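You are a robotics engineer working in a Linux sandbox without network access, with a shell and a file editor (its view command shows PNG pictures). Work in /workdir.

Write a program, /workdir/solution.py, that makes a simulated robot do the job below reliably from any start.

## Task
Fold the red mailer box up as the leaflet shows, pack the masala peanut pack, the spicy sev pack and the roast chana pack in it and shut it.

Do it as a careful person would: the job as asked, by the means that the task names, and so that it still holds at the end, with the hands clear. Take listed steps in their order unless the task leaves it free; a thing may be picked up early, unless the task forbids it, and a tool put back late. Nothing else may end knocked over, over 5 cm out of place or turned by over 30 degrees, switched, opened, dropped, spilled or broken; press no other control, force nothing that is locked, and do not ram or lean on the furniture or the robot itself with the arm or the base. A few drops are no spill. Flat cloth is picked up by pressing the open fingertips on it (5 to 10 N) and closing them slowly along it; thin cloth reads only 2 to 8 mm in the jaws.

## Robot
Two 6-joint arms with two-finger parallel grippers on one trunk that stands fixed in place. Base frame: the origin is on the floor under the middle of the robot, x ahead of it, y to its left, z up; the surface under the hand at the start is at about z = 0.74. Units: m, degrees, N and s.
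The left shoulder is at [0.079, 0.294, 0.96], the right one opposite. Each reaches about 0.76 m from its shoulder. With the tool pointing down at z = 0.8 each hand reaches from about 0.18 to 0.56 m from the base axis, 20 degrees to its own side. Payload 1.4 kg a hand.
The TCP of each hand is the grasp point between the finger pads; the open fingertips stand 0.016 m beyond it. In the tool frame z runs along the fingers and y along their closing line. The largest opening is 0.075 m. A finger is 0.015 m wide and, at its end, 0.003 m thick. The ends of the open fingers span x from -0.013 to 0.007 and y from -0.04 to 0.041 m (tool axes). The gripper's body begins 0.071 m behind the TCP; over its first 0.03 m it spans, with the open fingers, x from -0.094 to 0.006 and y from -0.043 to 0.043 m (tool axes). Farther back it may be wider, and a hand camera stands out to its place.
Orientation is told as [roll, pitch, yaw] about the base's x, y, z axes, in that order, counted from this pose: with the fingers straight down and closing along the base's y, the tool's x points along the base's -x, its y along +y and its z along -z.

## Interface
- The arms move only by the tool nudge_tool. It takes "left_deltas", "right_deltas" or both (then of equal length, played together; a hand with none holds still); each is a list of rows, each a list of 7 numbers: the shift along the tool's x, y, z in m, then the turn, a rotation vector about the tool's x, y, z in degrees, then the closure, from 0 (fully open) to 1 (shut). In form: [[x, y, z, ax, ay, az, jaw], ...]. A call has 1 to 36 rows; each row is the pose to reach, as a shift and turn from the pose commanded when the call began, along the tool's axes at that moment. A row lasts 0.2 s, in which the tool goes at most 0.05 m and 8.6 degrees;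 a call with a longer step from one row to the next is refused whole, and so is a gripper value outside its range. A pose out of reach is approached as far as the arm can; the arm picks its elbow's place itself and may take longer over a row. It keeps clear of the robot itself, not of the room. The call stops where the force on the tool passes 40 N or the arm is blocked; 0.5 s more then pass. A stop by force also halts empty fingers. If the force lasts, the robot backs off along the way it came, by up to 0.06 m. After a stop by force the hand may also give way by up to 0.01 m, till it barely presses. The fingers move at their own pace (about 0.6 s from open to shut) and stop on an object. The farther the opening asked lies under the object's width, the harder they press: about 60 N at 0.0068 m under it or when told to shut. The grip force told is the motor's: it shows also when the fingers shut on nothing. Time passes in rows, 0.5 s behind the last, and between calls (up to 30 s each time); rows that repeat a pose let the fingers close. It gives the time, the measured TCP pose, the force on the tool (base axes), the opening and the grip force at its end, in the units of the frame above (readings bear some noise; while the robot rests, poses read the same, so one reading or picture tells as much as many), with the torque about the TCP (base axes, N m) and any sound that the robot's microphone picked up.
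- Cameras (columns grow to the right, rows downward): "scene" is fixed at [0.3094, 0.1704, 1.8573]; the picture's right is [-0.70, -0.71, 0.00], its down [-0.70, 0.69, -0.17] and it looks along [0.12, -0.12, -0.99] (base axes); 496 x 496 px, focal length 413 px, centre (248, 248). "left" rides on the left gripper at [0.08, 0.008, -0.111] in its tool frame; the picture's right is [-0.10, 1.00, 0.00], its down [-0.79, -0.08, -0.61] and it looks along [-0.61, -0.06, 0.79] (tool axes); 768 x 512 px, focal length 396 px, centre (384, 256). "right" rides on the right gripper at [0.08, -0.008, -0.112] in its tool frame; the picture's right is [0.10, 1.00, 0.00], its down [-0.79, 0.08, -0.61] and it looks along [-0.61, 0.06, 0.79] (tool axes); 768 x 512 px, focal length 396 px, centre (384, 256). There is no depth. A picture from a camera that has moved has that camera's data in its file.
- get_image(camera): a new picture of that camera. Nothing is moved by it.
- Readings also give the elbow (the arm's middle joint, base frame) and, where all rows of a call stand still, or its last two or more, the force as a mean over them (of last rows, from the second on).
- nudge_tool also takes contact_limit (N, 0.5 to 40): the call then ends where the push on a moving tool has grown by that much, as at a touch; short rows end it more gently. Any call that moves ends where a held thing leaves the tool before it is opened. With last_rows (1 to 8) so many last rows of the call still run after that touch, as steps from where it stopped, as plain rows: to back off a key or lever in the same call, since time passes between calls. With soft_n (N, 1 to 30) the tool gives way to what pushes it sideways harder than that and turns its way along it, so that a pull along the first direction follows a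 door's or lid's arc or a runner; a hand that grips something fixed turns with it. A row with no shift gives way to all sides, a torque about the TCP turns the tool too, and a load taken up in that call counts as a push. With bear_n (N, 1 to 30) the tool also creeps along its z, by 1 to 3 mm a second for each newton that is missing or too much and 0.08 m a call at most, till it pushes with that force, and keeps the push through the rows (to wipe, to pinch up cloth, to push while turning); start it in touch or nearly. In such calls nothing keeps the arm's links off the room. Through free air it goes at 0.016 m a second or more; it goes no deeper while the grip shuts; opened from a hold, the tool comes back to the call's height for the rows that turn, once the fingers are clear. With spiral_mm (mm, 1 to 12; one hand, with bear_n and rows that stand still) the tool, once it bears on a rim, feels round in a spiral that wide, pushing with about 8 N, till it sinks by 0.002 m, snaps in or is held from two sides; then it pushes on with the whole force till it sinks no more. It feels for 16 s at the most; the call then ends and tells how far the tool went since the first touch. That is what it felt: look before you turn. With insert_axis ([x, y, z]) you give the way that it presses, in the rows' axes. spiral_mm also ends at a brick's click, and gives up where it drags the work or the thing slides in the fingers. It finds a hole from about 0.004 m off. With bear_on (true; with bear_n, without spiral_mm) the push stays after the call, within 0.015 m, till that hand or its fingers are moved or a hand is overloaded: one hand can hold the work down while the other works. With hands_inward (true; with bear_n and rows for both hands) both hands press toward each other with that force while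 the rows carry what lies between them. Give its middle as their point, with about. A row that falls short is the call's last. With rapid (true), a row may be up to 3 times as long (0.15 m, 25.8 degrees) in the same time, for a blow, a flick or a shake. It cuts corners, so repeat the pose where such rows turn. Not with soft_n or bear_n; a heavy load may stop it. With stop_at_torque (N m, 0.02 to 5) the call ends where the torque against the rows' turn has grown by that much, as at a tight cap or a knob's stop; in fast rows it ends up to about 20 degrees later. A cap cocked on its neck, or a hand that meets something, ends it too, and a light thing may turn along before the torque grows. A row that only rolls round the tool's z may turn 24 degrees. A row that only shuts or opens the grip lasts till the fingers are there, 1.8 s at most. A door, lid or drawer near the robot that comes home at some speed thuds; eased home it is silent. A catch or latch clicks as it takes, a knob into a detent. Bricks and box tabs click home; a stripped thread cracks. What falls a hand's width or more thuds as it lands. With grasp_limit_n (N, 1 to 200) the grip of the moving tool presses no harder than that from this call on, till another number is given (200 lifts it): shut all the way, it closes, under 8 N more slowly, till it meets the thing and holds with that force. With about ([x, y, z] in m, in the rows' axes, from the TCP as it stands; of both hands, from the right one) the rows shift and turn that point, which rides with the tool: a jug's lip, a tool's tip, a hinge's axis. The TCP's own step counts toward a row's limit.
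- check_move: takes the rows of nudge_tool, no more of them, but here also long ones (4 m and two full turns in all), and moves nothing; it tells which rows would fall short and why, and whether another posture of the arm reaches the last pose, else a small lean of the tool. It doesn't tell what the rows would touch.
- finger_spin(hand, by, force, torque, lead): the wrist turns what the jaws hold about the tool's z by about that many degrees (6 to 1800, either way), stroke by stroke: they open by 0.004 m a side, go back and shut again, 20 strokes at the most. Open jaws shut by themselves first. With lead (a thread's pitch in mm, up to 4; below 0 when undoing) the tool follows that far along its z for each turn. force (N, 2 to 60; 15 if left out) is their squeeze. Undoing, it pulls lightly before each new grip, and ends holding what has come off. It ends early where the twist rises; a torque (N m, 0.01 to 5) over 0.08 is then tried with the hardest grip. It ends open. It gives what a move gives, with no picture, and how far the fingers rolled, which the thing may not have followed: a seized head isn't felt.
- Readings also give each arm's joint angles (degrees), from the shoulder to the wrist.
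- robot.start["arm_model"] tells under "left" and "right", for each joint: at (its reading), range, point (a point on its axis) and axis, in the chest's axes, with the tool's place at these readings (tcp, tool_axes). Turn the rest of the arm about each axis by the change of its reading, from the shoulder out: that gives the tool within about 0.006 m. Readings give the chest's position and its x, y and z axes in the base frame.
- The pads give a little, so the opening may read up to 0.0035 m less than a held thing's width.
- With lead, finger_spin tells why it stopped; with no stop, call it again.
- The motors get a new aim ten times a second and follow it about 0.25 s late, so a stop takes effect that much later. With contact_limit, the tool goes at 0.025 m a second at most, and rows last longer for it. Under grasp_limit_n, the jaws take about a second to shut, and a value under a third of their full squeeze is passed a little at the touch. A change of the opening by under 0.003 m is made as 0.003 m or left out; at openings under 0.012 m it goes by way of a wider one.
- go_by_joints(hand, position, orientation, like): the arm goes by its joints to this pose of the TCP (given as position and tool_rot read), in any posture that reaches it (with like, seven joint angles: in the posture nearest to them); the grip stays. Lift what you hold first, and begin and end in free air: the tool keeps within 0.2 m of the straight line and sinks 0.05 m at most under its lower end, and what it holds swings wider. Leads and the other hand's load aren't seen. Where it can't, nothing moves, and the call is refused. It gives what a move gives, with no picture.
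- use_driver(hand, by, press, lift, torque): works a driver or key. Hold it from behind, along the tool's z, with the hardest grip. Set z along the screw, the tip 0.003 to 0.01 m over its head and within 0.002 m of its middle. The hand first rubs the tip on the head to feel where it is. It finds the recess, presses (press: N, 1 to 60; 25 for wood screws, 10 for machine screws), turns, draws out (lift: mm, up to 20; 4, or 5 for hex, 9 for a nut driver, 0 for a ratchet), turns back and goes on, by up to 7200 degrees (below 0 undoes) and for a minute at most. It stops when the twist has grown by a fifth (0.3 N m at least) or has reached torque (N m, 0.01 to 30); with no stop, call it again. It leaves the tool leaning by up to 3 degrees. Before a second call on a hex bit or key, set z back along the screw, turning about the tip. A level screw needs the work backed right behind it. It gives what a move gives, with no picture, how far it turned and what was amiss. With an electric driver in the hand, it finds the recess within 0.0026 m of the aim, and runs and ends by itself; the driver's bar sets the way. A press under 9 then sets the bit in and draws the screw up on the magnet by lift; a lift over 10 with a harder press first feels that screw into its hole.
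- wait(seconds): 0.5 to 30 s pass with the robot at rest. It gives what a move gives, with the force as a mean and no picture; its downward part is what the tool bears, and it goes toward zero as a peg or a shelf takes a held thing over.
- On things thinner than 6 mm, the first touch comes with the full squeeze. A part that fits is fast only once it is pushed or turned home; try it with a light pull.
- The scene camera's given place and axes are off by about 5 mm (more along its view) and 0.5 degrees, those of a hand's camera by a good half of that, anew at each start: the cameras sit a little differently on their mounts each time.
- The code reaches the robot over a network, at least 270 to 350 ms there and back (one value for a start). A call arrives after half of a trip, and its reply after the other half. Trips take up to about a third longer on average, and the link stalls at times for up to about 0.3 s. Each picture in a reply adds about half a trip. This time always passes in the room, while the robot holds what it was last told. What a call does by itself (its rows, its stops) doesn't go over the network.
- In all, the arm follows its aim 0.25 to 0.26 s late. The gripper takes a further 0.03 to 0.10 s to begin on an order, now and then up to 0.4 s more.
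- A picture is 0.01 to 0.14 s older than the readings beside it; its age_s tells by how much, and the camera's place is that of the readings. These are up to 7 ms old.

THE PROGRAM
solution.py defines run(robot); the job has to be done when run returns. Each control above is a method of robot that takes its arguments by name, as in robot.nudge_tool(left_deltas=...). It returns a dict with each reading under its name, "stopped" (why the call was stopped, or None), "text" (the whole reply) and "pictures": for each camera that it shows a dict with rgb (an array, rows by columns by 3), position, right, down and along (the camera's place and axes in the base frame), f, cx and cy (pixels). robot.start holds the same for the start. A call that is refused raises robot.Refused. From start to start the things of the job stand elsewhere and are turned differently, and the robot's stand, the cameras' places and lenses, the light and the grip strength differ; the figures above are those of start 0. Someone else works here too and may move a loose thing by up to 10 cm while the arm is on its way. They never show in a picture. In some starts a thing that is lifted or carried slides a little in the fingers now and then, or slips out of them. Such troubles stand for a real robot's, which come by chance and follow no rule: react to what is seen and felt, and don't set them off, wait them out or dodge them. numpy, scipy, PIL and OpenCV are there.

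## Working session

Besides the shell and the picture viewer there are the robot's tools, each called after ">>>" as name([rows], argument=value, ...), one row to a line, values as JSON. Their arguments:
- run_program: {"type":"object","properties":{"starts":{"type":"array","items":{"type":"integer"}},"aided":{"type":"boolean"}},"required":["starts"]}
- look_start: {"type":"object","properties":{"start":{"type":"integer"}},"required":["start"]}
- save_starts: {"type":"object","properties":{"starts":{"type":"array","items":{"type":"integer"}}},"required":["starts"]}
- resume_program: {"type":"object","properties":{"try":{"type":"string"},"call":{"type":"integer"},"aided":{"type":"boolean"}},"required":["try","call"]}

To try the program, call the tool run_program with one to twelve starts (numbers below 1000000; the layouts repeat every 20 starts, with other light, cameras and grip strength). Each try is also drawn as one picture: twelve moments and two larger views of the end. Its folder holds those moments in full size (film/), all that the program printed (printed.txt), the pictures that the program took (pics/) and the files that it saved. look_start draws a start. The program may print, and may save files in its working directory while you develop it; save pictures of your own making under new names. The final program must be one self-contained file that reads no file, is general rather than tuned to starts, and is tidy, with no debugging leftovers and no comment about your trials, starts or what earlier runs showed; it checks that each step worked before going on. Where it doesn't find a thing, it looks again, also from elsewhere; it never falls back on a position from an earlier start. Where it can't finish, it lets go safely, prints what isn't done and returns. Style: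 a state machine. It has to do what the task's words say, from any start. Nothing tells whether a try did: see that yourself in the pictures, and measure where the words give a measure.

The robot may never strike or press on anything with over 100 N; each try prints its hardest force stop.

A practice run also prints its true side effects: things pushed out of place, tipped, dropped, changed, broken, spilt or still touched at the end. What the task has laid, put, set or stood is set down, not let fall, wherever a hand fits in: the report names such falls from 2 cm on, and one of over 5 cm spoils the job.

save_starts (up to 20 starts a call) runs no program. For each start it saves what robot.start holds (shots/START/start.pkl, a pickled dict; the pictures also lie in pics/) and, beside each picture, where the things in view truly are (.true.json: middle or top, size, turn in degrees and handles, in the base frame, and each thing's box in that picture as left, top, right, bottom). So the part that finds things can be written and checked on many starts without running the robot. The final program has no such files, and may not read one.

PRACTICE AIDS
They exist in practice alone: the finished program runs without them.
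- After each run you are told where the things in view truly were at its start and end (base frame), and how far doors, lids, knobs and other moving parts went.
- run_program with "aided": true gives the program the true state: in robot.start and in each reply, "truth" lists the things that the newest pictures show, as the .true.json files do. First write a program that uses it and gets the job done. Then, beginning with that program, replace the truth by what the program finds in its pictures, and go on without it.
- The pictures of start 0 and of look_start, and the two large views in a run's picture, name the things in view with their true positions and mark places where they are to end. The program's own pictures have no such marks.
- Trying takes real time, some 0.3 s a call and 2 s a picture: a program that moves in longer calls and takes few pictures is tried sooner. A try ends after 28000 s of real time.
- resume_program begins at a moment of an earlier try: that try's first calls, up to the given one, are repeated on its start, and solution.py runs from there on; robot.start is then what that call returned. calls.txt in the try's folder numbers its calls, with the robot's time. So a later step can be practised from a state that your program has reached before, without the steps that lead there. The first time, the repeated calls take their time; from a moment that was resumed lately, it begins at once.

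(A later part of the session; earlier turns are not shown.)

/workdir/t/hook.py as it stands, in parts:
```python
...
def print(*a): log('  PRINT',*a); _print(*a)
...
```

View /tmp/v.png

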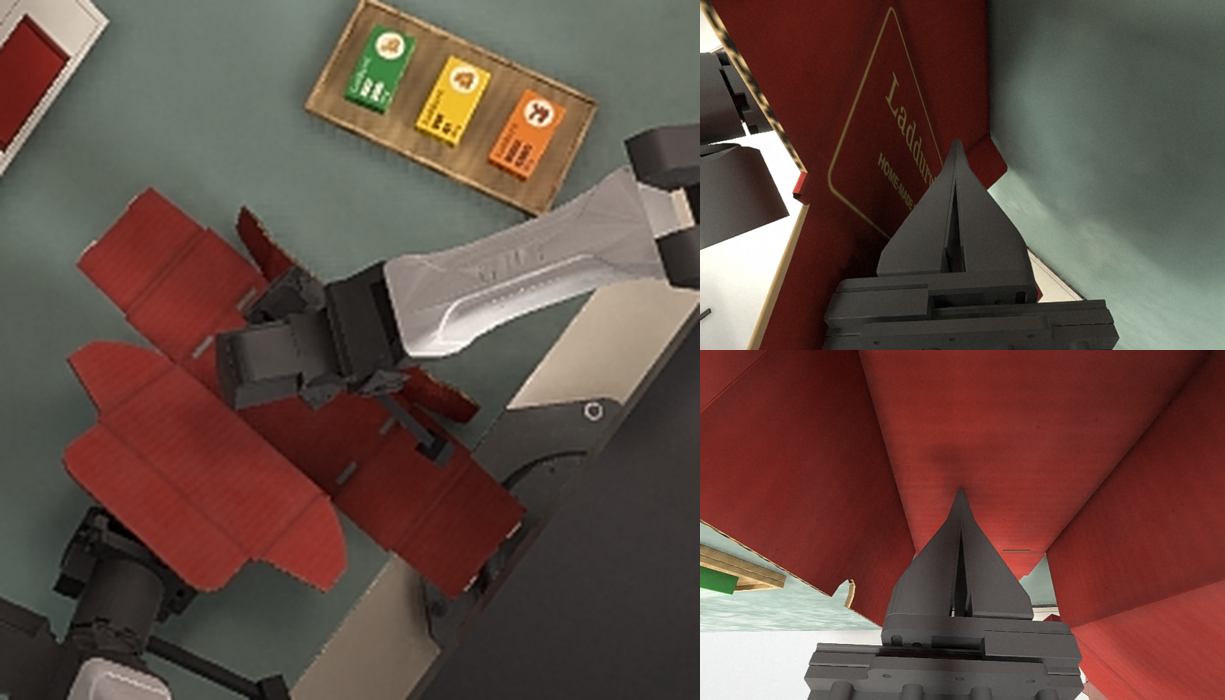

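>>> run_program(starts=[118,119,120,121,122,123,124,125])

```text
start 118: the program ran to its end; ended at 969 s after 485 calls; force stops 0; side effects: none; picture: runs/145_start118/film.png
truly, at the start (base frame, m): red mailer box middle [0.363, 0.115, 0.741], turned -71.0 degrees; masala peanut pack middle [0.362, -0.19, 0.757], turned -89.0 degrees; red mailer box inside top [0.367, 0.116, 0.743], turned -71.0 degrees; spicy sev pack middle [0.438, -0.185, 0.757], turned -86.0 degrees; roast chana pack middle [0.514, -0.18, 0.757], turned -83.0 degrees; red mailer box front wall middle [0.279, 0.087, 0.741], turned to 0.0 degrees (shut 90.0, open 0.0); red mailer box left front ear middle [0.244, 0.196, 0.741], turned to -0.0 degrees (shut 90.0, open 0.0); red mailer box right front ear middle [0.317, -0.022, 0.741], turned to -0.0 degrees (shut 90.0, open 0.0); red mailer box left outer wall middle [0.323, 0.234, 0.741], turned to -0.0 degrees (shut 90.0, open 0.0); red mailer box right outer wall middle [0.404, -0.005, 0.741], turned to -0.0 degrees (shut 90.0, open 0.0); red mailer box left wall top middle [0.312, 0.268, 0.741], turned to 0.0 degrees (shut 90.0, open 0.0); red mailer box back wall middle [0.448, 0.143, 0.741], turned to -0.0 degrees (shut 90.0, open 0.0); red mailer box right wall top middle [0.415, -0.039, 0.741], turned to 0.0 degrees (shut 90.0, open 0.0); red mailer box left inner wall middle [0.301, 0.302, 0.741], turned to 0.0 degrees (shut 90.0, open 0.0); red mailer box left back ear middle [0.41, 0.252, 0.741], turned to 0.0 degrees (shut 90.0, open 0.0); red mailer box right back ear middle [0.483, 0.034, 0.741], turned to 0.0 degrees (shut 90.0, open 0.0)
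truly, at the end (base frame, m): red mailer box middle [0.421, 0.071, 0.741], turned -64.0 degrees; pack tray middle [0.438, -0.185, 0.747], turned -86.0 degrees; red mailer box right wall top middle [0.461, -0.01, 0.807], turned to 80.5 degrees (shut 90.0, open 0.0); red mailer box right outer wall middle [0.463, -0.013, 0.774], turned to 89.6 degrees (shut 90.0, open 0.0); red mailer box right inner wall middle [0.459, -0.006, 0.776], turned to 98.7 degrees (shut 90.0, open 0.0); red mailer box front wall middle [0.37, 0.046, 0.774], turned to 89.3 degrees (shut 90.0, open 0.0); red mailer box tuck flap middle [0.373, 0.047, 0.773], turned to 88.3 degrees (shut 90.0, open 0.0); red mailer box left wall top middle [0.381, 0.152, 0.807], turned to 82.2 degrees (shut 90.0, open 0.0); red mailer box lid middle [0.421, 0.071, 0.804], turned to 91.3 degrees (shut 90.0, open 0.0); red mailer box left outer wall middle [0.379, 0.155, 0.774], turned to 89.6 degrees (shut 90.0, open 0.0); red mailer box left inner wall middle [0.383, 0.148, 0.775], turned to 97.1 degrees (shut 90.0, open 0.0); red mailer box left lid wing middle [0.386, 0.144, 0.78], turned to 91.2 degrees (shut 90.0, open 0.0); red mailer box back wall middle [0.471, 0.096, 0.774], turned to 91.0 degrees (shut 90.0, open 0.0)
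truly, parts that move: red mailer box front wall turns from 90 (shut) to 0 (open) degrees: 0 at the start, 0 to 151.7 on the way, 89.3 at the end; red mailer box left front ear turns from 90 (shut) to 0 (open) degrees: -0 at the start, -45.1 to 164.8 on the way, 89.5 at the end; red mailer box right front ear turns from 90 (shut) to 0 (open) degrees: -0 at the start, -45.1 to 164.8 on the way, 89.5 at the end; red mailer box left outer wall turns from 90 (shut) to 0 (open) degrees: -0 at the start, -0 to 90.4 on the way, 89.6 at the end; red mailer box right outer wall turns from 90 (shut) to 0 (open) degrees: -0 at the start, -0 to 90.4 on the way, 89.6 at the end; red mailer box left wall top turns from 90 (shut) to 0 (open) degrees: 0 at the start, -0.1 to 97.5 on the way, 82.2 at the end; red mailer box back wall turns from 90 (shut) to 0 (open) degrees: -0 at the start, -0 to 159.9 on the way, 91 at the end; red mailer box right wall top turns from 90 (shut) to 0 (open) degrees: 0 at the start, 0 to 98.7 on the way, 80.5 at the end
The box is folded, packed and shut.

start 119: the program ran to its end; ended at 941 s after 483 calls; force stops 0; side effects: none; picture: runs/145_start119/film.png
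truly, at the start (base frame, m): red mailer box middle [0.428, 0.128, 0.741], turned -90.0 degrees; masala peanut pack middle [0.35, -0.177, 0.757], turned -89.0 degrees; red mailer box inside top [0.432, 0.128, 0.743], turned -90.0 degrees; spicy sev pack middle [0.426, -0.171, 0.757], turned -86.0 degrees; roast chana pack middle [0.502, -0.166, 0.757], turned -83.0 degrees; red mailer box front wall middle [0.339, 0.128, 0.741], turned to 0.0 degrees (shut 90.0, open 0.0); red mailer box right front ear middle [0.34, 0.013, 0.741], turned to -0.0 degrees (shut 90.0, open 0.0); red mailer box left front ear middle [0.341, 0.243, 0.741], turned to -0.0 degrees (shut 90.0, open 0.0); red mailer box right outer wall middle [0.428, 0.002, 0.741], turned to -0.0 degrees (shut 90.0, open 0.0); red mailer box right wall top middle [0.428, -0.034, 0.741], turned to 0.0 degrees (shut 90.0, open 0.0); red mailer box left outer wall middle [0.428, 0.254, 0.741], turned to -0.0 degrees (shut 90.0, open 0.0); red mailer box right inner wall middle [0.427, -0.069, 0.741], turned to 0.0 degrees (shut 90.0, open 0.0); red mailer box left wall top middle [0.429, 0.29, 0.741], turned to 0.0 degrees (shut 90.0, open 0.0); red mailer box back wall middle [0.517, 0.128, 0.741], turned to -0.0 degrees (shut 90.0, open 0.0); red mailer box right back ear middle [0.515, 0.013, 0.741], turned to 0.0 degrees (shut 90.0, open 0.0); red mailer box left inner wall middle [0.429, 0.325, 0.741], turned to 0.0 degrees (shut 90.0, open 0.0)
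truly, at the end (base frame, m): red mailer box middle [0.422, 0.059, 0.741], turned -64.0 degrees; pack tray middle [0.426, -0.171, 0.747], turned -86.0 degrees; red mailer box right wall top middle [0.461, -0.022, 0.807], turned to 81.7 degrees (shut 90.0, open 0.0); red mailer box right outer wall middle [0.463, -0.025, 0.774], turned to 89.6 degrees (shut 90.0, open 0.0); red mailer box right inner wall middle [0.46, -0.018, 0.776], turned to 97.6 degrees (shut 90.0, open 0.0); red mailer box right lid wing middle [0.458, -0.012, 0.78], turned to 94.7 degrees (shut 90.0, open 0.0); red mailer box front wall middle [0.371, 0.035, 0.774], turned to 89.2 degrees (shut 90.0, open 0.0); red mailer box tuck flap middle [0.373, 0.036, 0.773], turned to 88.4 degrees (shut 90.0, open 0.0); red mailer box left wall top middle [0.383, 0.141, 0.807], turned to 82.3 degrees (shut 90.0, open 0.0); red mailer box lid middle [0.422, 0.059, 0.804], turned to 91.2 degrees (shut 90.0, open 0.0); red mailer box left outer wall middle [0.381, 0.143, 0.774], turned to 89.6 degrees (shut 90.0, open 0.0); red mailer box left inner wall middle [0.384, 0.137, 0.775], turned to 97.0 degrees (shut 90.0, open 0.0); red mailer box left lid wing middle [0.388, 0.132, 0.78], turned to 95.4 degrees (shut 90.0, open 0.0); red mailer box back wall middle [0.472, 0.084, 0.774], turned to 91.2 degrees (shut 90.0, open 0.0)
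truly, parts that move: red mailer box front wall turns from 90 (shut) to 0 (open) degrees: 0 at the start, 0 to 160.7 on the way, 89.2 at the end; red mailer box right front ear turns from 90 (shut) to 0 (open) degrees: -0 at the start, -76 to 167.5 on the way, 89.5 at the end; red mailer box left front ear turns from 90 (shut) to 0 (open) degrees: -0 at the start, -76 to 163.5 on the way, 89.5 at the end; red mailer box right outer wall turns from 90 (shut) to 0 (open) degrees: -0 at the start, -0 to 90.4 on the way, 89.6 at the end; red mailer box right wall top turns from 90 (shut) to 0 (open) degrees: 0 at the start, 0 to 98.5 on the way, 81.7 at the end; red mailer box left outer wall turns from 90 (shut) to 0 (open) degrees: -0 at the start, -0 to 90.4 on the way, 89.6 at the end; red mailer box right inner wall turns from 90 (shut) to 0 (open) degrees: 0 at the start, 0 to 107.6 on the way, 97.6 at the end; red mailer box left wall top turns from 90 (shut) to 0 (open) degrees: 0 at the start, 0 to 96.9 on the way, 82.3 at the end
The box is folded, packed and shut.

start 120: the program ran to its end; ended at 1007 s after 523 calls; force stops 0; side effects: none; picture: runs/145_start120/film.png
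truly, at the start (base frame, m): red mailer box middle [0.424, 0.196, 0.741], turned -102.0 degrees; masala peanut pack middle [0.352, -0.226, 0.757], turned -77.0 degrees; red mailer box inside top [0.427, 0.195, 0.743], turned -102.0 degrees; spicy sev pack middle [0.426, -0.205, 0.757], turned -74.0 degrees; roast chana pack middle [0.499, -0.184, 0.757], turned -71.0 degrees; red mailer box right front ear middle [0.314, 0.101, 0.741], turned to -0.0 degrees (shut 90.0, open 0.0); pack tray middle [0.426, -0.205, 0.747], turned -74.0 degrees; red mailer box right outer wall middle [0.398, 0.072, 0.741], turned to -0.0 degrees (shut 90.0, open 0.0); red mailer box front wall middle [0.337, 0.214, 0.741], turned to 0.0 degrees (shut 90.0, open 0.0); red mailer box right wall top middle [0.391, 0.037, 0.741], turned to 0.0 degrees (shut 90.0, open 0.0); red mailer box right inner wall middle [0.384, 0.003, 0.741], turned to 0.0 degrees (shut 90.0, open 0.0); red mailer box right back ear middle [0.486, 0.065, 0.741], turned to 0.0 degrees (shut 90.0, open 0.0); red mailer box back wall middle [0.511, 0.178, 0.741], turned to -0.0 degrees (shut 90.0, open 0.0); red mailer box left front ear middle [0.361, 0.326, 0.741], turned to -0.0 degrees (shut 90.0, open 0.0); red mailer box left outer wall middle [0.449, 0.319, 0.741], turned to -0.0 degrees (shut 90.0, open 0.0); red mailer box right lid wing middle [0.575, 0.056, 0.741], turned to 0.0 degrees (shut 90.0, open 0.0)
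truly, at the end (base frame, m): red mailer box middle [0.421, 0.063, 0.741], turned -65.0 degrees; pack tray middle [0.426, -0.205, 0.747], turned -74.0 degrees; red mailer box right wall top middle [0.46, -0.018, 0.807], turned to 81.3 degrees (shut 90.0, open 0.0); red mailer box right outer wall middle [0.461, -0.021, 0.774], turned to 89.6 degrees (shut 90.0, open 0.0); red mailer box right inner wall middle [0.458, -0.015, 0.776], turned to 98.0 degrees (shut 90.0, open 0.0); red mailer box right lid wing middle [0.457, -0.009, 0.78], turned to 93.7 degrees (shut 90.0, open 0.0); red mailer box front wall middle [0.37, 0.039, 0.774], turned to 89.2 degrees (shut 90.0, open 0.0); red mailer box tuck flap middle [0.373, 0.04, 0.773], turned to 88.4 degrees (shut 90.0, open 0.0); red mailer box left wall top middle [0.383, 0.145, 0.807], turned to 82.9 degrees (shut 90.0, open 0.0); red mailer box lid middle [0.422, 0.063, 0.804], turned to 91.2 degrees (shut 90.0, open 0.0); red mailer box left outer wall middle [0.382, 0.148, 0.774], turned to 89.6 degrees (shut 90.0, open 0.0); red mailer box left inner wall middle [0.385, 0.141, 0.775], turned to 96.4 degrees (shut 90.0, open 0.0); red mailer box back wall middle [0.472, 0.087, 0.774], turned to 91.2 degrees (shut 90.0, open 0.0)
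truly, parts that move: red mailer box right front ear turns from 90 (shut) to 0 (open) degrees: -0 at the start, -76.6 to 164.5 on the way, 89.5 at the end; red mailer box right outer wall turns from 90 (shut) to 0 (open) degrees: -0 at the start, -0 to 90.4 on the way, 89.6 at the end; red mailer box front wall turns from 90 (shut) to 0 (open) degrees: 0 at the start, 0 to 160.8 on the way, 89.2 at the end; red mailer box right wall top turns from 90 (shut) to 0 (open) degrees: 0 at the start, 0 to 98.8 on the way, 81.3 at the end; red mailer box right inner wall turns from 90 (shut) to 0 (open) degrees: 0 at the start, 0 to 108.4 on the way, 98 at the end; red mailer box right back ear turns from 90 (shut) to 0 (open) degrees: 0 at the start, -75.1 to 166.5 on the way, 89.5 at the end; red mailer box back wall turns from 90 (shut) to 0 (open) degrees: -0 at the start, -0 to 160.4 on the way, 91.2 at the end; red mailer box left front ear turns from 90 (shut) to 0 (open) degrees: -0 at the start, -76.6 to 164.2 on the way, 89.5 at the end
Trouble while trying to pack the spicy sev pack: stopped in row 5 (right hand): the held thing left the tool; the commanded pose is now the measured one
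The box is folded, packed and shut.

start 121: the program ran to its end; ended at 986 s after 507 calls; force stops 1, the hardest at 40 N; side effects: none; picture: runs/145_start121/film.png
truly, at the start (base frame, m): red mailer box middle [0.403, 0.152, 0.741], turned -103.0 degrees; masala peanut pack middle [0.361, -0.156, 0.757], turned -99.0 degrees; red mailer box inside top [0.407, 0.151, 0.743], turned -103.0 degrees; spicy sev pack middle [0.436, -0.165, 0.757], turned -96.0 degrees; roast chana pack middle [0.512, -0.173, 0.757], turned -93.0 degrees; red mailer box right front ear middle [0.292, 0.059, 0.741], turned to -0.0 degrees (shut 90.0, open 0.0); red mailer box front wall middle [0.317, 0.171, 0.741], turned to 0.0 degrees (shut 90.0, open 0.0); red mailer box right outer wall middle [0.375, 0.029, 0.741], turned to -0.0 degrees (shut 90.0, open 0.0); red mailer box right wall top middle [0.367, -0.006, 0.741], turned to 0.0 degrees (shut 90.0, open 0.0); red mailer box right inner wall middle [0.36, -0.041, 0.741], turned to 0.0 degrees (shut 90.0, open 0.0); pack tray middle [0.436, -0.165, 0.747], turned -96.0 degrees; red mailer box right back ear middle [0.463, 0.02, 0.741], turned to 0.0 degrees (shut 90.0, open 0.0); red mailer box back wall middle [0.49, 0.132, 0.741], turned to -0.0 degrees (shut 90.0, open 0.0); red mailer box left front ear middle [0.343, 0.283, 0.741], turned to -0.0 degrees (shut 90.0, open 0.0); red mailer box left outer wall middle [0.431, 0.275, 0.741], turned to -0.0 degrees (shut 90.0, open 0.0); red mailer box left wall top middle [0.439, 0.31, 0.741], turned to 0.0 degrees (shut 90.0, open 0.0)
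truly, at the end (base frame, m): red mailer box middle [0.416, 0.073, 0.741], turned -62.0 degrees; pack tray middle [0.436, -0.165, 0.747], turned -96.0 degrees; red mailer box right wall top middle [0.458, -0.007, 0.807], turned to 80.9 degrees (shut 90.0, open 0.0); red mailer box right outer wall middle [0.46, -0.01, 0.774], turned to 89.6 degrees (shut 90.0, open 0.0); red mailer box right inner wall middle [0.456, -0.003, 0.776], turned to 98.4 degrees (shut 90.0, open 0.0); red mailer box right lid wing middle [0.454, 0.003, 0.78], turned to 94.6 degrees (shut 90.0, open 0.0); red mailer box front wall middle [0.366, 0.046, 0.774], turned to 89.2 degrees (shut 90.0, open 0.0); red mailer box tuck flap middle [0.368, 0.047, 0.773], turned to 88.4 degrees (shut 90.0, open 0.0); red mailer box lid middle [0.416, 0.073, 0.804], turned to 91.2 degrees (shut 90.0, open 0.0); red mailer box left wall top middle [0.373, 0.152, 0.807], turned to 81.9 degrees (shut 90.0, open 0.0); red mailer box left outer wall middle [0.372, 0.155, 0.774], turned to 89.6 degrees (shut 90.0, open 0.0); red mailer box left inner wall middle [0.375, 0.149, 0.775], turned to 97.4 degrees (shut 90.0, open 0.0); red mailer box left lid wing middle [0.379, 0.144, 0.78], turned to 95.2 degrees (shut 90.0, open 0.0); red mailer box back wall middle [0.465, 0.099, 0.774], turned to 91.1 degrees (shut 90.0, open 0.0)
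truly, parts that move: red mailer box right front ear turns from 90 (shut) to 0 (open) degrees: -0 at the start, -76 to 162.4 on the way, 89.5 at the end; red mailer box front wall turns from 90 (shut) to 0 (open) degrees: 0 at the start, 0 to 160.8 on the way, 89.2 at the end; red mailer box right outer wall turns from 90 (shut) to 0 (open) degrees: -0 at the start, -0 to 90.4 on the way, 89.6 at the end; red mailer box right wall top turns from 90 (shut) to 0 (open) degrees: 0 at the start, 0 to 98.7 on the way, 80.9 at the end; red mailer box right inner wall turns from 90 (shut) to 0 (open) degrees: 0 at the start, 0 to 109.3 on the way, 98.4 at the end; red mailer box right back ear turns from 90 (shut) to 0 (open) degrees: 0 at the start, -76 to 172 on the way, 89.5 at the end; red mailer box back wall turns from 90 (shut) to 0 (open) degrees: -0 at the start, -0 to 160.8 on the way, 91.1 at the end; red mailer box left front ear turns from 90 (shut) to 0 (open) degrees: -0 at the start, -76 to 167.2 on the way, 89.5 at the end
Trouble while trying to prop the lid up: stopped in row 4 (right hand): the force on the tool passed its limit at 40 N (the readings are from after the stop); the commanded pose is now the measured one
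The box is folded, packed and shut.

start 122: the program ran to its end; ended at 942 s after 498 calls; force stops 1, the hardest at 40 N; side effects: none; picture: runs/145_start122/film.png
truly, at the start (base frame, m): red mailer box middle [0.372, 0.15, 0.741], turned -62.0 degrees; masala peanut pack middle [0.359, -0.179, 0.757], turned -78.0 degrees; red mailer box inside top [0.376, 0.152, 0.743], turned -62.0 degrees; spicy sev pack middle [0.432, -0.159, 0.757], turned -75.0 degrees; roast chana pack middle [0.506, -0.14, 0.757], turned -72.0 degrees; red mailer box front wall middle [0.294, 0.109, 0.741], turned to 0.0 degrees (shut 90.0, open 0.0); red mailer box right front ear middle [0.348, 0.008, 0.741], turned to -0.0 degrees (shut 90.0, open 0.0); red mailer box left front ear middle [0.241, 0.211, 0.741], turned to -0.0 degrees (shut 90.0, open 0.0); red mailer box right outer wall middle [0.431, 0.039, 0.741], turned to -0.0 degrees (shut 90.0, open 0.0); red mailer box left outer wall middle [0.314, 0.262, 0.741], turned to -0.0 degrees (shut 90.0, open 0.0); red mailer box right wall top middle [0.448, 0.007, 0.741], turned to 0.0 degrees (shut 90.0, open 0.0); red mailer box left wall top middle [0.297, 0.293, 0.741], turned to 0.0 degrees (shut 90.0, open 0.0); red mailer box back wall middle [0.451, 0.192, 0.741], turned to -0.0 degrees (shut 90.0, open 0.0); red mailer box right inner wall middle [0.464, -0.024, 0.741], turned to 0.0 degrees (shut 90.0, open 0.0); red mailer box right back ear middle [0.504, 0.089, 0.741], turned to 0.0 degrees (shut 90.0, open 0.0); red mailer box left inner wall middle [0.281, 0.325, 0.741], turned to 0.0 degrees (shut 90.0, open 0.0)
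truly, at the end (base frame, m): red mailer box middle [0.416, 0.061, 0.741], turned -65.0 degrees; pack tray middle [0.433, -0.159, 0.747], turned -75.0 degrees; red mailer box right wall top middle [0.454, -0.02, 0.807], turned to 80.9 degrees (shut 90.0, open 0.0); red mailer box right outer wall middle [0.456, -0.023, 0.774], turned to 89.6 degrees (shut 90.0, open 0.0); red mailer box right inner wall middle [0.453, -0.017, 0.776], turned to 98.4 degrees (shut 90.0, open 0.0); red mailer box right lid wing middle [0.451, -0.012, 0.78], turned to 91.9 degrees (shut 90.0, open 0.0); red mailer box front wall middle [0.364, 0.037, 0.774], turned to 89.2 degrees (shut 90.0, open 0.0); red mailer box tuck flap middle [0.367, 0.038, 0.773], turned to 88.4 degrees (shut 90.0, open 0.0); red mailer box lid middle [0.416, 0.061, 0.804], turned to 91.2 degrees (shut 90.0, open 0.0); red mailer box left wall top middle [0.377, 0.143, 0.807], turned to 82.4 degrees (shut 90.0, open 0.0); red mailer box left outer wall middle [0.376, 0.146, 0.774], turned to 89.6 degrees (shut 90.0, open 0.0); red mailer box left inner wall middle [0.379, 0.139, 0.775], turned to 96.9 degrees (shut 90.0, open 0.0); red mailer box back wall middle [0.466, 0.085, 0.774], turned to 91.1 degrees (shut 90.0, open 0.0)
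truly, parts that move: red mailer box front wall turns from 90 (shut) to 0 (open) degrees: 0 at the start, 0 to 154.9 on the way, 89.2 at the end; red mailer box right front ear turns from 90 (shut) to 0 (open) degrees: -0 at the start, -55.7 to 167.5 on the way, 89.5 at the end; red mailer box left front ear turns from 90 (shut) to 0 (open) degrees: -0 at the start, -55.7 to 161.9 on the way, 89.5 at the end; red mailer box right outer wall turns from 90 (shut) to 0 (open) degrees: -0 at the start, -0 to 90.4 on the way, 89.6 at the end; red mailer box left outer wall turns from 90 (shut) to 0 (open) degrees: -0 at the start, -0 to 90.4 on the way, 89.6 at the end; red mailer box right wall top turns from 90 (shut) to 0 (open) degrees: 0 at the start, 0 to 98.6 on the way, 80.9 at the end; red mailer box left wall top turns from 90 (shut) to 0 (open) degrees: 0 at the start, -0.1 to 97.8 on the way, 82.4 at the end; red mailer box back wall turns from 90 (shut) to 0 (open) degrees: -0 at the start, -0 to 161 on the way, 91.1 at the end
Trouble while trying to fold the back wall: stopped in row 3 (right hand): the force on the tool passed its limit at 40 N (the readings are from after the stop); the commanded pose is now the measured one
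The box is folded, packed and shut.

start 123: the program ran to its end; ended at 1063 s after 544 calls; force stops 0; side effects: none; picture: runs/145_start123/film.png
truly, at the start (base frame, m): red mailer box middle [0.426, 0.205, 0.741], turned -116.0 degrees; masala peanut pack middle [0.392, -0.229, 0.757], turned -66.0 degrees; red mailer box inside top [0.429, 0.203, 0.743], turned -116.0 degrees; spicy sev pack middle [0.459, -0.195, 0.757], turned -63.0 degrees; roast chana pack middle [0.527, -0.16, 0.757], turned -60.0 degrees; pack tray middle [0.459, -0.195, 0.747], turned -63.0 degrees; red mailer box right front ear middle [0.297, 0.139, 0.741], turned to -0.0 degrees (shut 90.0, open 0.0); red mailer box right outer wall middle [0.371, 0.092, 0.741], turned to -0.0 degrees (shut 90.0, open 0.0); red mailer box right wall top middle [0.356, 0.059, 0.741], turned to 0.0 degrees (shut 90.0, open 0.0); red mailer box right inner wall middle [0.341, 0.027, 0.741], turned to 0.0 degrees (shut 90.0, open 0.0); red mailer box front wall middle [0.346, 0.243, 0.741], turned to 0.0 degrees (shut 90.0, open 0.0); red mailer box right back ear middle [0.455, 0.064, 0.741], turned to 0.0 degrees (shut 90.0, open 0.0); red mailer box back wall middle [0.506, 0.167, 0.741], turned to -0.0 degrees (shut 90.0, open 0.0); red mailer box right lid wing middle [0.539, 0.033, 0.741], turned to 0.0 degrees (shut 90.0, open 0.0); red mailer box left front ear middle [0.396, 0.347, 0.741], turned to -0.0 degrees (shut 90.0, open 0.0); red mailer box left outer wall middle [0.48, 0.319, 0.741], turned to -0.0 degrees (shut 90.0, open 0.0)
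truly, at the end (base frame, m): red mailer box middle [0.412, 0.074, 0.741], turned -63.0 degrees; pack tray middle [0.459, -0.195, 0.747], turned -63.0 degrees; red mailer box right wall top middle [0.453, -0.006, 0.807], turned to 80.9 degrees (shut 90.0, open 0.0); red mailer box right outer wall middle [0.455, -0.009, 0.774], turned to 89.6 degrees (shut 90.0, open 0.0); red mailer box right inner wall middle [0.452, -0.003, 0.776], turned to 98.4 degrees (shut 90.0, open 0.0); red mailer box right lid wing middle [0.45, 0.003, 0.78], turned to 93.7 degrees (shut 90.0, open 0.0); red mailer box front wall middle [0.361, 0.047, 0.774], turned to 89.2 degrees (shut 90.0, open 0.0); red mailer box tuck flap middle [0.364, 0.049, 0.773], turned to 88.4 degrees (shut 90.0, open 0.0); red mailer box left wall top middle [0.37, 0.154, 0.807], turned to 84.0 degrees (shut 90.0, open 0.0); red mailer box lid middle [0.412, 0.074, 0.804], turned to 91.2 degrees (shut 90.0, open 0.0); red mailer box left outer wall middle [0.369, 0.157, 0.774], turned to 89.6 degrees (shut 90.0, open 0.0); red mailer box left inner wall middle [0.372, 0.15, 0.775], turned to 95.3 degrees (shut 90.0, open 0.0); red mailer box left lid wing middle [0.375, 0.147, 0.78], turned to 90.7 degrees (shut 90.0, open 0.0); red mailer box back wall middle [0.461, 0.099, 0.774], turned to 91.1 degrees (shut 90.0, open 0.0)
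truly, parts that move: red mailer box right front ear turns from 90 (shut) to 0 (open) degrees: -0 at the start, -76.1 to 166 on the way, 89.5 at the end; red mailer box right outer wall turns from 90 (shut) to 0 (open) degrees: -0 at the start, -0 to 90.4 on the way, 89.6 at the end; red mailer box right wall top turns from 90 (shut) to 0 (open) degrees: 0 at the start, 0 to 98.6 on the way, 80.9 at the end; red mailer box right inner wall turns from 90 (shut) to 0 (open) degrees: 0 at the start, 0 to 111.8 on the way, 98.4 at the end; red mailer box front wall turns from 90 (shut) to 0 (open) degrees: 0 at the start, 0 to 160.7 on the way, 89.2 at the end; red mailer box right back ear turns from 90 (shut) to 0 (open) degrees: 0 at the start, -78.9 to 169.8 on the way, 89.5 at the end; red mailer box back wall turns from 90 (shut) to 0 (open) degrees: -0 at the start, -0 to 161.6 on the way, 91.1 at the end; red mailer box right lid wing turns from 90 (shut) to 0 (open) degrees: 0 at the start, -1 to 168.3 on the way, 93.7 at the end
The box is folded, packed and shut.

start 124: the program ran to its end; ended at 994 s after 505 calls; force stops 0; side effects: none; picture: runs/145_start124/film.png
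truly, at the start (base frame, m): red mailer box middle [0.434, 0.221, 0.741], turned -56.0 degrees; masala peanut pack middle [0.404, -0.216, 0.757], turned -70.0 degrees; red mailer box inside top [0.438, 0.224, 0.743], turned -56.0 degrees; spicy sev pack middle [0.474, -0.187, 0.757], turned -67.0 degrees; roast chana pack middle [0.544, -0.157, 0.757], turned -64.0 degrees; red mailer box front wall middle [0.361, 0.172, 0.741], turned to 0.0 degrees (shut 90.0, open 0.0); red mailer box left front ear middle [0.297, 0.268, 0.741], turned to -0.0 degrees (shut 90.0, open 0.0); red mailer box right front ear middle [0.426, 0.077, 0.741], turned to -0.0 degrees (shut 90.0, open 0.0); red mailer box left outer wall middle [0.364, 0.326, 0.741], turned to -0.0 degrees (shut 90.0, open 0.0); red mailer box left wall top middle [0.344, 0.355, 0.741], turned to 0.0 degrees (shut 90.0, open 0.0); red mailer box right outer wall middle [0.505, 0.117, 0.741], turned to -0.0 degrees (shut 90.0, open 0.0); red mailer box back wall middle [0.508, 0.271, 0.741], turned to -0.0 degrees (shut 90.0, open 0.0); red mailer box left inner wall middle [0.324, 0.385, 0.741], turned to 0.0 degrees (shut 90.0, open 0.0); red mailer box left back ear middle [0.443, 0.366, 0.741], turned to 0.0 degrees (shut 90.0, open 0.0); red mailer box right wall top middle [0.525, 0.087, 0.741], turned to 0.0 degrees (shut 90.0, open 0.0); red mailer box right back ear middle [0.571, 0.175, 0.741], turned to 0.0 degrees (shut 90.0, open 0.0)
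truly, at the end (base frame, m): red mailer box middle [0.43, 0.078, 0.741], turned -64.0 degrees; pack tray middle [0.474, -0.187, 0.747], turned -67.0 degrees; red mailer box right wall top middle [0.47, -0.003, 0.807], turned to 81.7 degrees (shut 90.0, open 0.0); red mailer box right outer wall middle [0.471, -0.006, 0.774], turned to 89.6 degrees (shut 90.0, open 0.0); red mailer box right inner wall middle [0.468, 0.001, 0.776], turned to 97.6 degrees (shut 90.0, open 0.0); red mailer box right lid wing middle [0.467, 0.006, 0.78], turned to 92.7 degrees (shut 90.0, open 0.0); red mailer box front wall middle [0.379, 0.053, 0.774], turned to 89.2 degrees (shut 90.0, open 0.0); red mailer box tuck flap middle [0.382, 0.055, 0.773], turned to 88.4 degrees (shut 90.0, open 0.0); red mailer box left wall top middle [0.391, 0.159, 0.807], turned to 79.6 degrees (shut 90.0, open 0.0); red mailer box lid middle [0.43, 0.078, 0.804], turned to 91.2 degrees (shut 90.0, open 0.0); red mailer box left outer wall middle [0.389, 0.162, 0.774], turned to 89.7 degrees (shut 90.0, open 0.0); red mailer box left inner wall middle [0.392, 0.156, 0.776], turned to 99.7 degrees (shut 90.0, open 0.0); red mailer box left lid wing middle [0.396, 0.151, 0.78], turned to 93.1 degrees (shut 90.0, open 0.0); red mailer box back wall middle [0.48, 0.103, 0.774], turned to 91.1 degrees (shut 90.0, open 0.0)
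truly, parts that move: red mailer box front wall turns from 90 (shut) to 0 (open) degrees: 0 at the start, 0 to 151.5 on the way, 89.2 at the end; red mailer box left front ear turns from 90 (shut) to 0 (open) degrees: -0 at the start, -42.9 to 167.5 on the way, 89.5 at the end; red mailer box right front ear turns from 90 (shut) to 0 (open) degrees: -0 at the start, -42.9 to 167.6 on the way, 89.5 at the end; red mailer box left outer wall turns from 90 (shut) to 0 (open) degrees: -0 at the start, -0 to 90.4 on the way, 89.7 at the end; red mailer box left wall top turns from 90 (shut) to 0 (open) degrees: 0 at the start, 0 to 91.3 on the way, 79.6 at the end; red mailer box right outer wall turns from 90 (shut) to 0 (open) degrees: -0 at the start, -0 to 90.4 on the way, 89.6 at the end; red mailer box back wall turns from 90 (shut) to 0 (open) degrees: -0 at the start, -0 to 161.1 on the way, 91.1 at the end; red mailer box left inner wall turns from 90 (shut) to 0 (open) degrees: 0 at the start, 0 to 110.3 on the way, 99.7 at the end
The box is folded, packed and shut.

start 125: the program ran to its end; ended at 960 s after 527 calls; force stops 0; side effects: none; picture: runs/145_start125/film.png
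truly, at the start (base frame, m): red mailer box middle [0.392, 0.181, 0.741], turned -56.0 degrees; masala peanut pack middle [0.332, -0.187, 0.757], turned -105.0 degrees; red mailer box inside top [0.396, 0.183, 0.743], turned -56.0 degrees; spicy sev pack middle [0.407, -0.203, 0.757], turned -102.0 degrees; roast chana pack middle [0.481, -0.218, 0.757], turned -99.0 degrees; red mailer box front wall middle [0.319, 0.132, 0.741], turned to 0.0 degrees (shut 90.0, open 0.0); pack tray middle [0.407, -0.203, 0.747], turned -102.0 degrees; red mailer box right front ear middle [0.384, 0.037, 0.741], turned to -0.0 degrees (shut 90.0, open 0.0); red mailer box left front ear middle [0.256, 0.228, 0.741], turned to -0.0 degrees (shut 90.0, open 0.0); red mailer box right outer wall middle [0.463, 0.076, 0.741], turned to -0.0 degrees (shut 90.0, open 0.0); red mailer box left outer wall middle [0.322, 0.286, 0.741], turned to -0.0 degrees (shut 90.0, open 0.0); red mailer box right wall top middle [0.483, 0.047, 0.741], turned to 0.0 degrees (shut 90.0, open 0.0); red mailer box back wall middle [0.467, 0.231, 0.741], turned to -0.0 degrees (shut 90.0, open 0.0); red mailer box left wall top middle [0.302, 0.315, 0.741], turned to 0.0 degrees (shut 90.0, open 0.0); red mailer box right inner wall middle [0.502, 0.017, 0.741], turned to 0.0 degrees (shut 90.0, open 0.0); red mailer box right back ear middle [0.529, 0.134, 0.741], turned to 0.0 degrees (shut 90.0, open 0.0)
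truly, at the end (base frame, m): red mailer box middle [0.414, 0.059, 0.741], turned -65.0 degrees; pack tray middle [0.407, -0.203, 0.747], turned -102.0 degrees; red mailer box right wall top middle [0.453, -0.023, 0.807], turned to 81.2 degrees (shut 90.0, open 0.0); red mailer box right outer wall middle [0.454, -0.026, 0.774], turned to 89.6 degrees (shut 90.0, open 0.0); red mailer box right inner wall middle [0.451, -0.019, 0.776], turned to 98.1 degrees (shut 90.0, open 0.0); red mailer box right lid wing middle [0.449, -0.013, 0.78], turned to 93.9 degrees (shut 90.0, open 0.0); red mailer box front wall middle [0.362, 0.034, 0.774], turned to 89.2 degrees (shut 90.0, open 0.0); red mailer box tuck flap middle [0.365, 0.035, 0.773], turned to 88.4 degrees (shut 90.0, open 0.0); red mailer box left wall top middle [0.375, 0.14, 0.807], turned to 80.3 degrees (shut 90.0, open 0.0); red mailer box lid middle [0.414, 0.059, 0.804], turned to 91.2 degrees (shut 90.0, open 0.0); red mailer box left outer wall middle [0.373, 0.143, 0.774], turned to 89.7 degrees (shut 90.0, open 0.0); red mailer box left inner wall middle [0.377, 0.137, 0.776], turned to 99.0 degrees (shut 90.0, open 0.0); red mailer box left lid wing middle [0.38, 0.133, 0.78], turned to 91.3 degrees (shut 90.0, open 0.0); red mailer box back wall middle [0.464, 0.083, 0.774], turned to 91.2 degrees (shut 90.0, open 0.0)
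truly, parts that move: red mailer box front wall turns from 90 (shut) to 0 (open) degrees: 0 at the start, 0 to 160.9 on the way, 89.2 at the end; red mailer box right front ear turns from 90 (shut) to 0 (open) degrees: -0 at the start, -76.9 to 168.1 on the way, 89.5 at the end; red mailer box left front ear turns from 90 (shut) to 0 (open) degrees: -0 at the start, -76.9 to 164.2 on the way, 89.5 at the end; red mailer box right outer wall turns from 90 (shut) to 0 (open) degrees: -0 at the start, -0 to 90.4 on the way, 89.6 at the end; red mailer box left outer wall turns from 90 (shut) to 0 (open) degrees: -0 at the start, -0 to 90.4 on the way, 89.7 at the end; red mailer box right wall top turns from 90 (shut) to 0 (open) degrees: 0 at the start, 0 to 98.6 on the way, 81.2 at the end; red mailer box back wall turns from 90 (shut) to 0 (open) degrees: -0 at the start, -0 to 159.1 on the way, 91.2 at the end; red mailer box left wall top turns from 90 (shut) to 0 (open) degrees: 0 at the start, 0 to 97.5 on the way, 80.3 at the end
Trouble while trying to pack the spicy sev pack: the fingers do not get down beside the spicy sev pack
Trouble while trying to pack the spicy sev pack: stopped in row 5 (right hand): the held thing left the tool; the commanded pose is now the measured one
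The box is folded, packed and shut.
```

```bash
cd /workdir && cmp solution.py keep/final_140.py && echo "solution = final_140"; python t/lastview.py 145 >/dev/null; python - <<'E'
import cv2,numpy as np
a=cv2.imread('/tmp/v.png'); print(a.shape)
cv2.imwrite('/tmp/v.png',cv2.resize(a,None,fx=.75,fy=.75,interpolation=cv2.INTER_AREA))
E
sed -n 730,875p src/d_job.py
```

```text
solution = final_140
(576, 2304, 3)
        self.leave_side('left')

    # ---- packing

    def find_pack(self, name):
        """Find a pack, and look at it closely from a side that shows all of it."""
        for camera in ('scene', 'right', 'left'):
            view = self.eyes.take(camera)
            places = pack_spot(name, view, view.eye(self.eyes.errors))[0]
            if len(places) > 300:
                break
        require(len(places) > 300, f'the {name} is not to be seen')
        for azimuth, slope in ((80, 80), (45, 85), (100, 60), (10, 85)):
            aim = gaze(places.mean(0), azimuth, slope, 0, 300)
            if leeway('right', aim) > 2:
                self.arms.swing(right=[aim])
                view = self.eyes.take('right')
                pose = pack_pose(name, view, view.eye(self.eyes.errors))
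                if pose:
                    return pose
        raise Trouble(f'the {name} is not in plain view')

    def pick(self, name):
        arms, (place, yaw) = self.arms, self.find_pack(name)
        over, grip = pack_grip(place, yaw)
        arms.swing(right=[over])
        view = self.eyes.take('right')
        again = pack_pose(name, view, view.eye(self.eyes.errors))
        if again:
            require(np.linalg.norm(again[0] - place) < 15, f'the {name} has been moved')
            grip = grip.but(point=again[0] + 5 * EZ)
        for aside in (0, 5, -5, 10, -10)[:1 + 2 * self.repeats]:
            aim = grip.shifted(aside * rot(EZ, yaw) @ EY)
            arms.move('right', aim.shifted(27 * EZ), aim.but(pace=7), pace=25, rest=1)
            if arms.where('right')[2] < grip.point[2] + 12:
                break
            arms.move('right', aim.shifted(27 * EZ), pace=25)
        else:
            raise Trouble(f'the fingers do not get down beside the {name}')
        arms.jaws('right', 0, 16)
        require(abs(arms.width('right') - 41) < 5, f'the {name} is not between the fingers')
        self.taken_at = grip
        arms.move('right', grip.shifted(15 * EZ, pace=8), drawn_in('right', grip.shifted(110 * EZ)), holding=True)

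    def put_back(self):
        """Lower the pack in the fingers to where it was taken, so that it need not be dropped."""
        arms, grip, self.taken_at = self.arms, self.taken_at, None
        arms.settle('right')
        here = arms.here('right')
        arms.move('right', here.shifted(min(0, here.point[2] - TABLE - 125) * here.R[:, 2]), pace=20)
        arms.swing(right=[drawn_in('right', grip.shifted(110 * EZ))])
        arms.move('right', grip.shifted(20 * EZ), grip.but(pace=7), pace=25, rest=1)

    def in_box(self, y, z, lean=None, **more):
        """The aim that leads the right hand into the box, past its lid."""
        return self.box.aim((np.interp(z, (20, 80, 125), (4.5, -3, -30)), y, z), rot(EX, lean or y / 8) @ tool(0, 65),
                            **more)

    def is_on_floor(self):
        return self.box.local(self.arms.where('right'))[2] < 15

    def reach_floor(self, y, **how):
        """Go down into the box, feeling for room to either side; return the place where the hand is down."""
        places = y + vec(0, 0, -7, 7, -14, 14, 0)
        self.arms.move('right', self.in_box(y, 80), pace=25, **how)
        for last, y in zip(places, places[1:]):
            self.arms.move('right', self.in_box(last, 33), self.in_box(y, 33),
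                           self.in_box(y, CARD + 4, push=-1.5 * EZ, pace=7), pace=25, rest=1, **how)
            if self.is_on_floor():
                break
        return y

    def leave_box(self, y):
        self.arms.move('right', self.in_box(y, 35, pace=10), self.in_box(y, 80), self.in_box(y, 125))

    def on_floor(self, x, y):
        return self.box.aim((x, y, CARD + 5), rot(EX, y / 8) @ tool(0, 65), pace=5)

    def release(self, y):
        """Slide the pack in the fingers back, away from where the tuck flap comes down, and leave it there."""
        if self.is_on_floor():
            self.arms.move('right', self.on_floor(9, y), rest=1)
        self.arms.jaws('right', self.arms.width('right') + 6)
        self.taken_at = None
        self.leave_box(y)

    def stow(self, name):
        self.hover('right', self.in_box(PLACES_IN_BOX[name], 125))
        require(self.arms.width('right') > 30, f'the {name} has slipped from the fingers')
        self.release(self.reach_floor(PLACES_IN_BOX[name], holding=True))

    def set_back(self, x, y):
        """Take a new hold of a pack that lies too near the front wall."""
        self.hover('right', self.in_box(y, 125, gap=50))
        y = self.reach_floor(y)
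        if self.is_on_floor():
            self.arms.move('right', self.on_floor(x, y), rest=1)
            self.arms.jaws('right', 0, 16)
        self.release(y)

    def make_room(self):
        """Spread the two packs in the box apart with the backs of the fingers."""
        self.hover('right', self.in_box(0, 125, gap=0))
        y = self.reach_floor(0)
        if self.is_on_floor():
            self.arms.move('right', *[self.in_box(y * share, CARD + 4, gap=gap) for share, gap in (
                (1, 12), (0.7, 20), (0.4, 28), (0, 36), (0, 42), (0, 46), (0, 46), (0, 40))])
        self.leave_box(0)

    def close_up(self, side):
        """Push an outer pack in, to leave room for the wing; the shut fingertips get behind it along the wall."""
        def aim(y, z, down=0, **more):
            return self.in_box(side * y, z, lean=side * 27).shifted(-6 * self.box.R @ EX, push=-down * EZ, **more)

        self.arms.swing(right=[aim(25, 125, gap=0)])
        self.arms.move('right', aim(50, 80), aim(68, 35), aim(88, 35, pace=6), aim(88, 14, 1.5, pace=5),
                       pace=25, rest=1)
        self.arms.move('right', aim(68, 14, 0.5), pace=4, rest=1)
        self.arms.move('right', aim(70, 35, pace=10), aim(50, 80), aim(25, 125))

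    def find_in_box(self, name):
        self.arms.swing(right=[gaze(self.box.origin, 50, 78, 0, 290)])
        view = self.eyes.take('right')
        return pack_in_box(name, view, view.eye(self.eyes.errors), self.box)

    def pack(self, name):
        is_middle, place = not PLACES_IN_BOX[name], self.repeats and self.find_in_box(name)
        if not place:
            if is_middle:
                self.make_room()
            self.park('right')
            self.pick(name)
            self.stow(name)
            place = self.find_in_box(name)
            require(place, f'the {name} is not in the box')
        if place[0] < -5 and self.repeats < TRIES - 1:
            self.set_back(*place)
            return
        if is_middle:
            self.close_up(1)
            self.close_up(-1)
        self.packed.add(name)

    # ---- shutting

    def fork(self, lid, tuck, reach, off=0):
```

View /tmp/v.png

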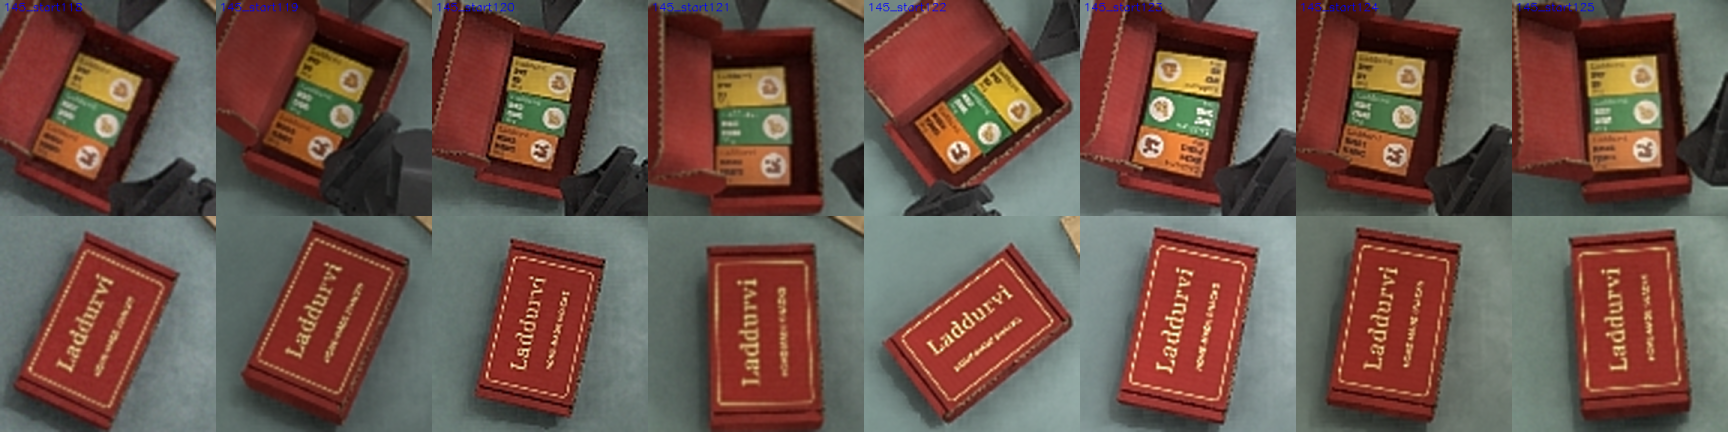

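```bash
cd /workdir; for d in runs/142_* runs/143_* runs/145_*; do cmp -s solution.py $d/solution.py || echo "DIFFERS $d"; done; echo compared
grep -n -i -E "open\(|pickle|imwrite|imread|truth|np\.load|np\.save|debug|todo|inject|import os|import sys|time\.sleep" solution.py; echo "--- prints"; grep -n "print(" solution.py; echo "--- troubles"; grep -H Trouble runs/142_*/printed.txt runs/143_*/printed.txt runs/145_*/printed.txt | sed 's#runs/##; s#/printed.txt:Trouble while trying to##' | cut -c1-140; grep -l "folded, packed and shut" runs/142_*/printed.txt runs/143_*/printed.txt runs/145_*/printed.txt | wc -l; tail -62 solution.py
```

```text
compared
1839:    def reopen(self):
--- prints
1926:            print(f'Trouble while trying to {state.name}: {trouble}')
1932:    print('Not done: ' + ', '.join(left) if left else 'The box is folded, packed and shut.')
--- troubles
142_start110 pack the spicy sev pack: stopped in row 5 (right hand): the held thing left the tool; the commanded pose is now the measured on
142_start111 fold the front wall: stopped in row 11 (right hand): the force on the tool passed its limit at 40 N (the readings are from afte
143_start113 fold the back wall: stopped in row 6 (right hand): the arm was blocked (forearm on something outside); the commanded pose is no
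143_start114 shut the lid: something is in the way of the lid
145_start120 pack the spicy sev pack: stopped in row 5 (right hand): the held thing left the tool; the commanded pose is now the measured on
145_start121 prop the lid up: stopped in row 4 (right hand): the force on the tool passed its limit at 40 N (the readings are from after the
145_start122 fold the back wall: stopped in row 3 (right hand): the force on the tool passed its limit at 40 N (the readings are from after 
145_start125 pack the spicy sev pack: the fingers do not get down beside the spicy sev pack
145_start125 pack the spicy sev pack: stopped in row 5 (right hand): the held thing left the tool; the commanded pose is now the measured on
20
        arms.move('left', on_top(90, 12), pace=8, rest=2)
        arms.move('left', on_top(88, 0), on_top(70, 0), on_top(48, 0), pace=8)
        arms.move('left', on_top(48, 0).shifted(50 * EZ), on_top(48, 0).shifted(box.R @ vec(0, 130, 50)), pace=30)
        self.leave_side('right')
        arms.swing(**{hand: [gaze(box.origin + 45 * EZ, -SIDE[hand] * 75, 45, 0, 340)] for hand in HANDS})
        self.eyes.look('scene', *HANDS)


# ------------------------------------------------------------------------------- state machine

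# A state has the pose that the box is brought to first, what is then done, and the test that it is done.
State = namedtuple('State', 'name pose act is_done')


def side_states(side):
    return (State(f'close the {side} side', SIDE_POSE[side] if side == 'left' else None,
                  lambda job: job.close_side(side), lambda job: job.is_closed(side)),
            State(f'lock the {side} side', SIDE_POSE[side],
                  lambda job: job.lock_side(side), lambda job: job.is_locked(side)))


def pack_state(name):
    return State(f'pack the {name}', FLAP_POSE['left'], lambda job: job.pack(name), lambda job: name in job.packed)


STATES = (
    State('find the blank', None, Job.survey, lambda job: job.found),
    State('prop the lid up', WALL_POSE, Job.prop_lid, lambda job: job.is_folded(back=7) or job.is_folded(front=25)),
    State('fold the front wall', WALL_POSE, Job.fold_front, Job.is_front_up),
    State('fold the back wall', WALL_POSE, Job.fold_back, Job.is_back_up),
    *side_states('left'),
    *side_states('right'),
    State('open the lid again', None, Job.reopen, lambda job: not job.is_ajar()),
    State('fold the right wing', None, Job.fold_right_wing, lambda job: job.is_square('right')),
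    State('fold the left wing', FLAP_POSE['left'], Job.fold_left_wing, lambda job: job.is_square('left')),
    State('fold the tuck flap', FLAP_POSE['left'], Job.fold_tuck, lambda job: job.is_folded(tuck=40)),
    State('crease the tuck flap', FLAP_POSE['left'], Job.press_tuck, lambda job: job.creased),
    *map(pack_state, TINTS),
    State('shut the lid', SHUT_POSE, Job.shut, Job.is_shut))
BACK_OFF = State('back off', None, Job.back_off, None)
TRIES = 5


def run(robot):
    """Always take up the first state that is not done; after trouble, back off and look first."""
    job, tries, state = Job(robot), Counter(), STATES[0]
    while state and tries[state.name] < TRIES:
        job.repeats = tries[state.name]
        tries[state.name] += 1
        try:
            job.bring_box(state.pose)
            state.act(job)
            if state is not BACK_OFF:
                job.inspect()
        except Trouble as trouble:
            print(f'Trouble while trying to {state.name}: {trouble}')
            state = BACK_OFF
        else:
            tries[BACK_OFF.name] = 0
            state = next((state for state in STATES if not state.is_done(job)), None)
    left = [state.name for state in STATES if not state.is_done(job)]
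    print('Not done: ' + ', '.join(left) if left else 'The box is folded, packed and shut.')
```

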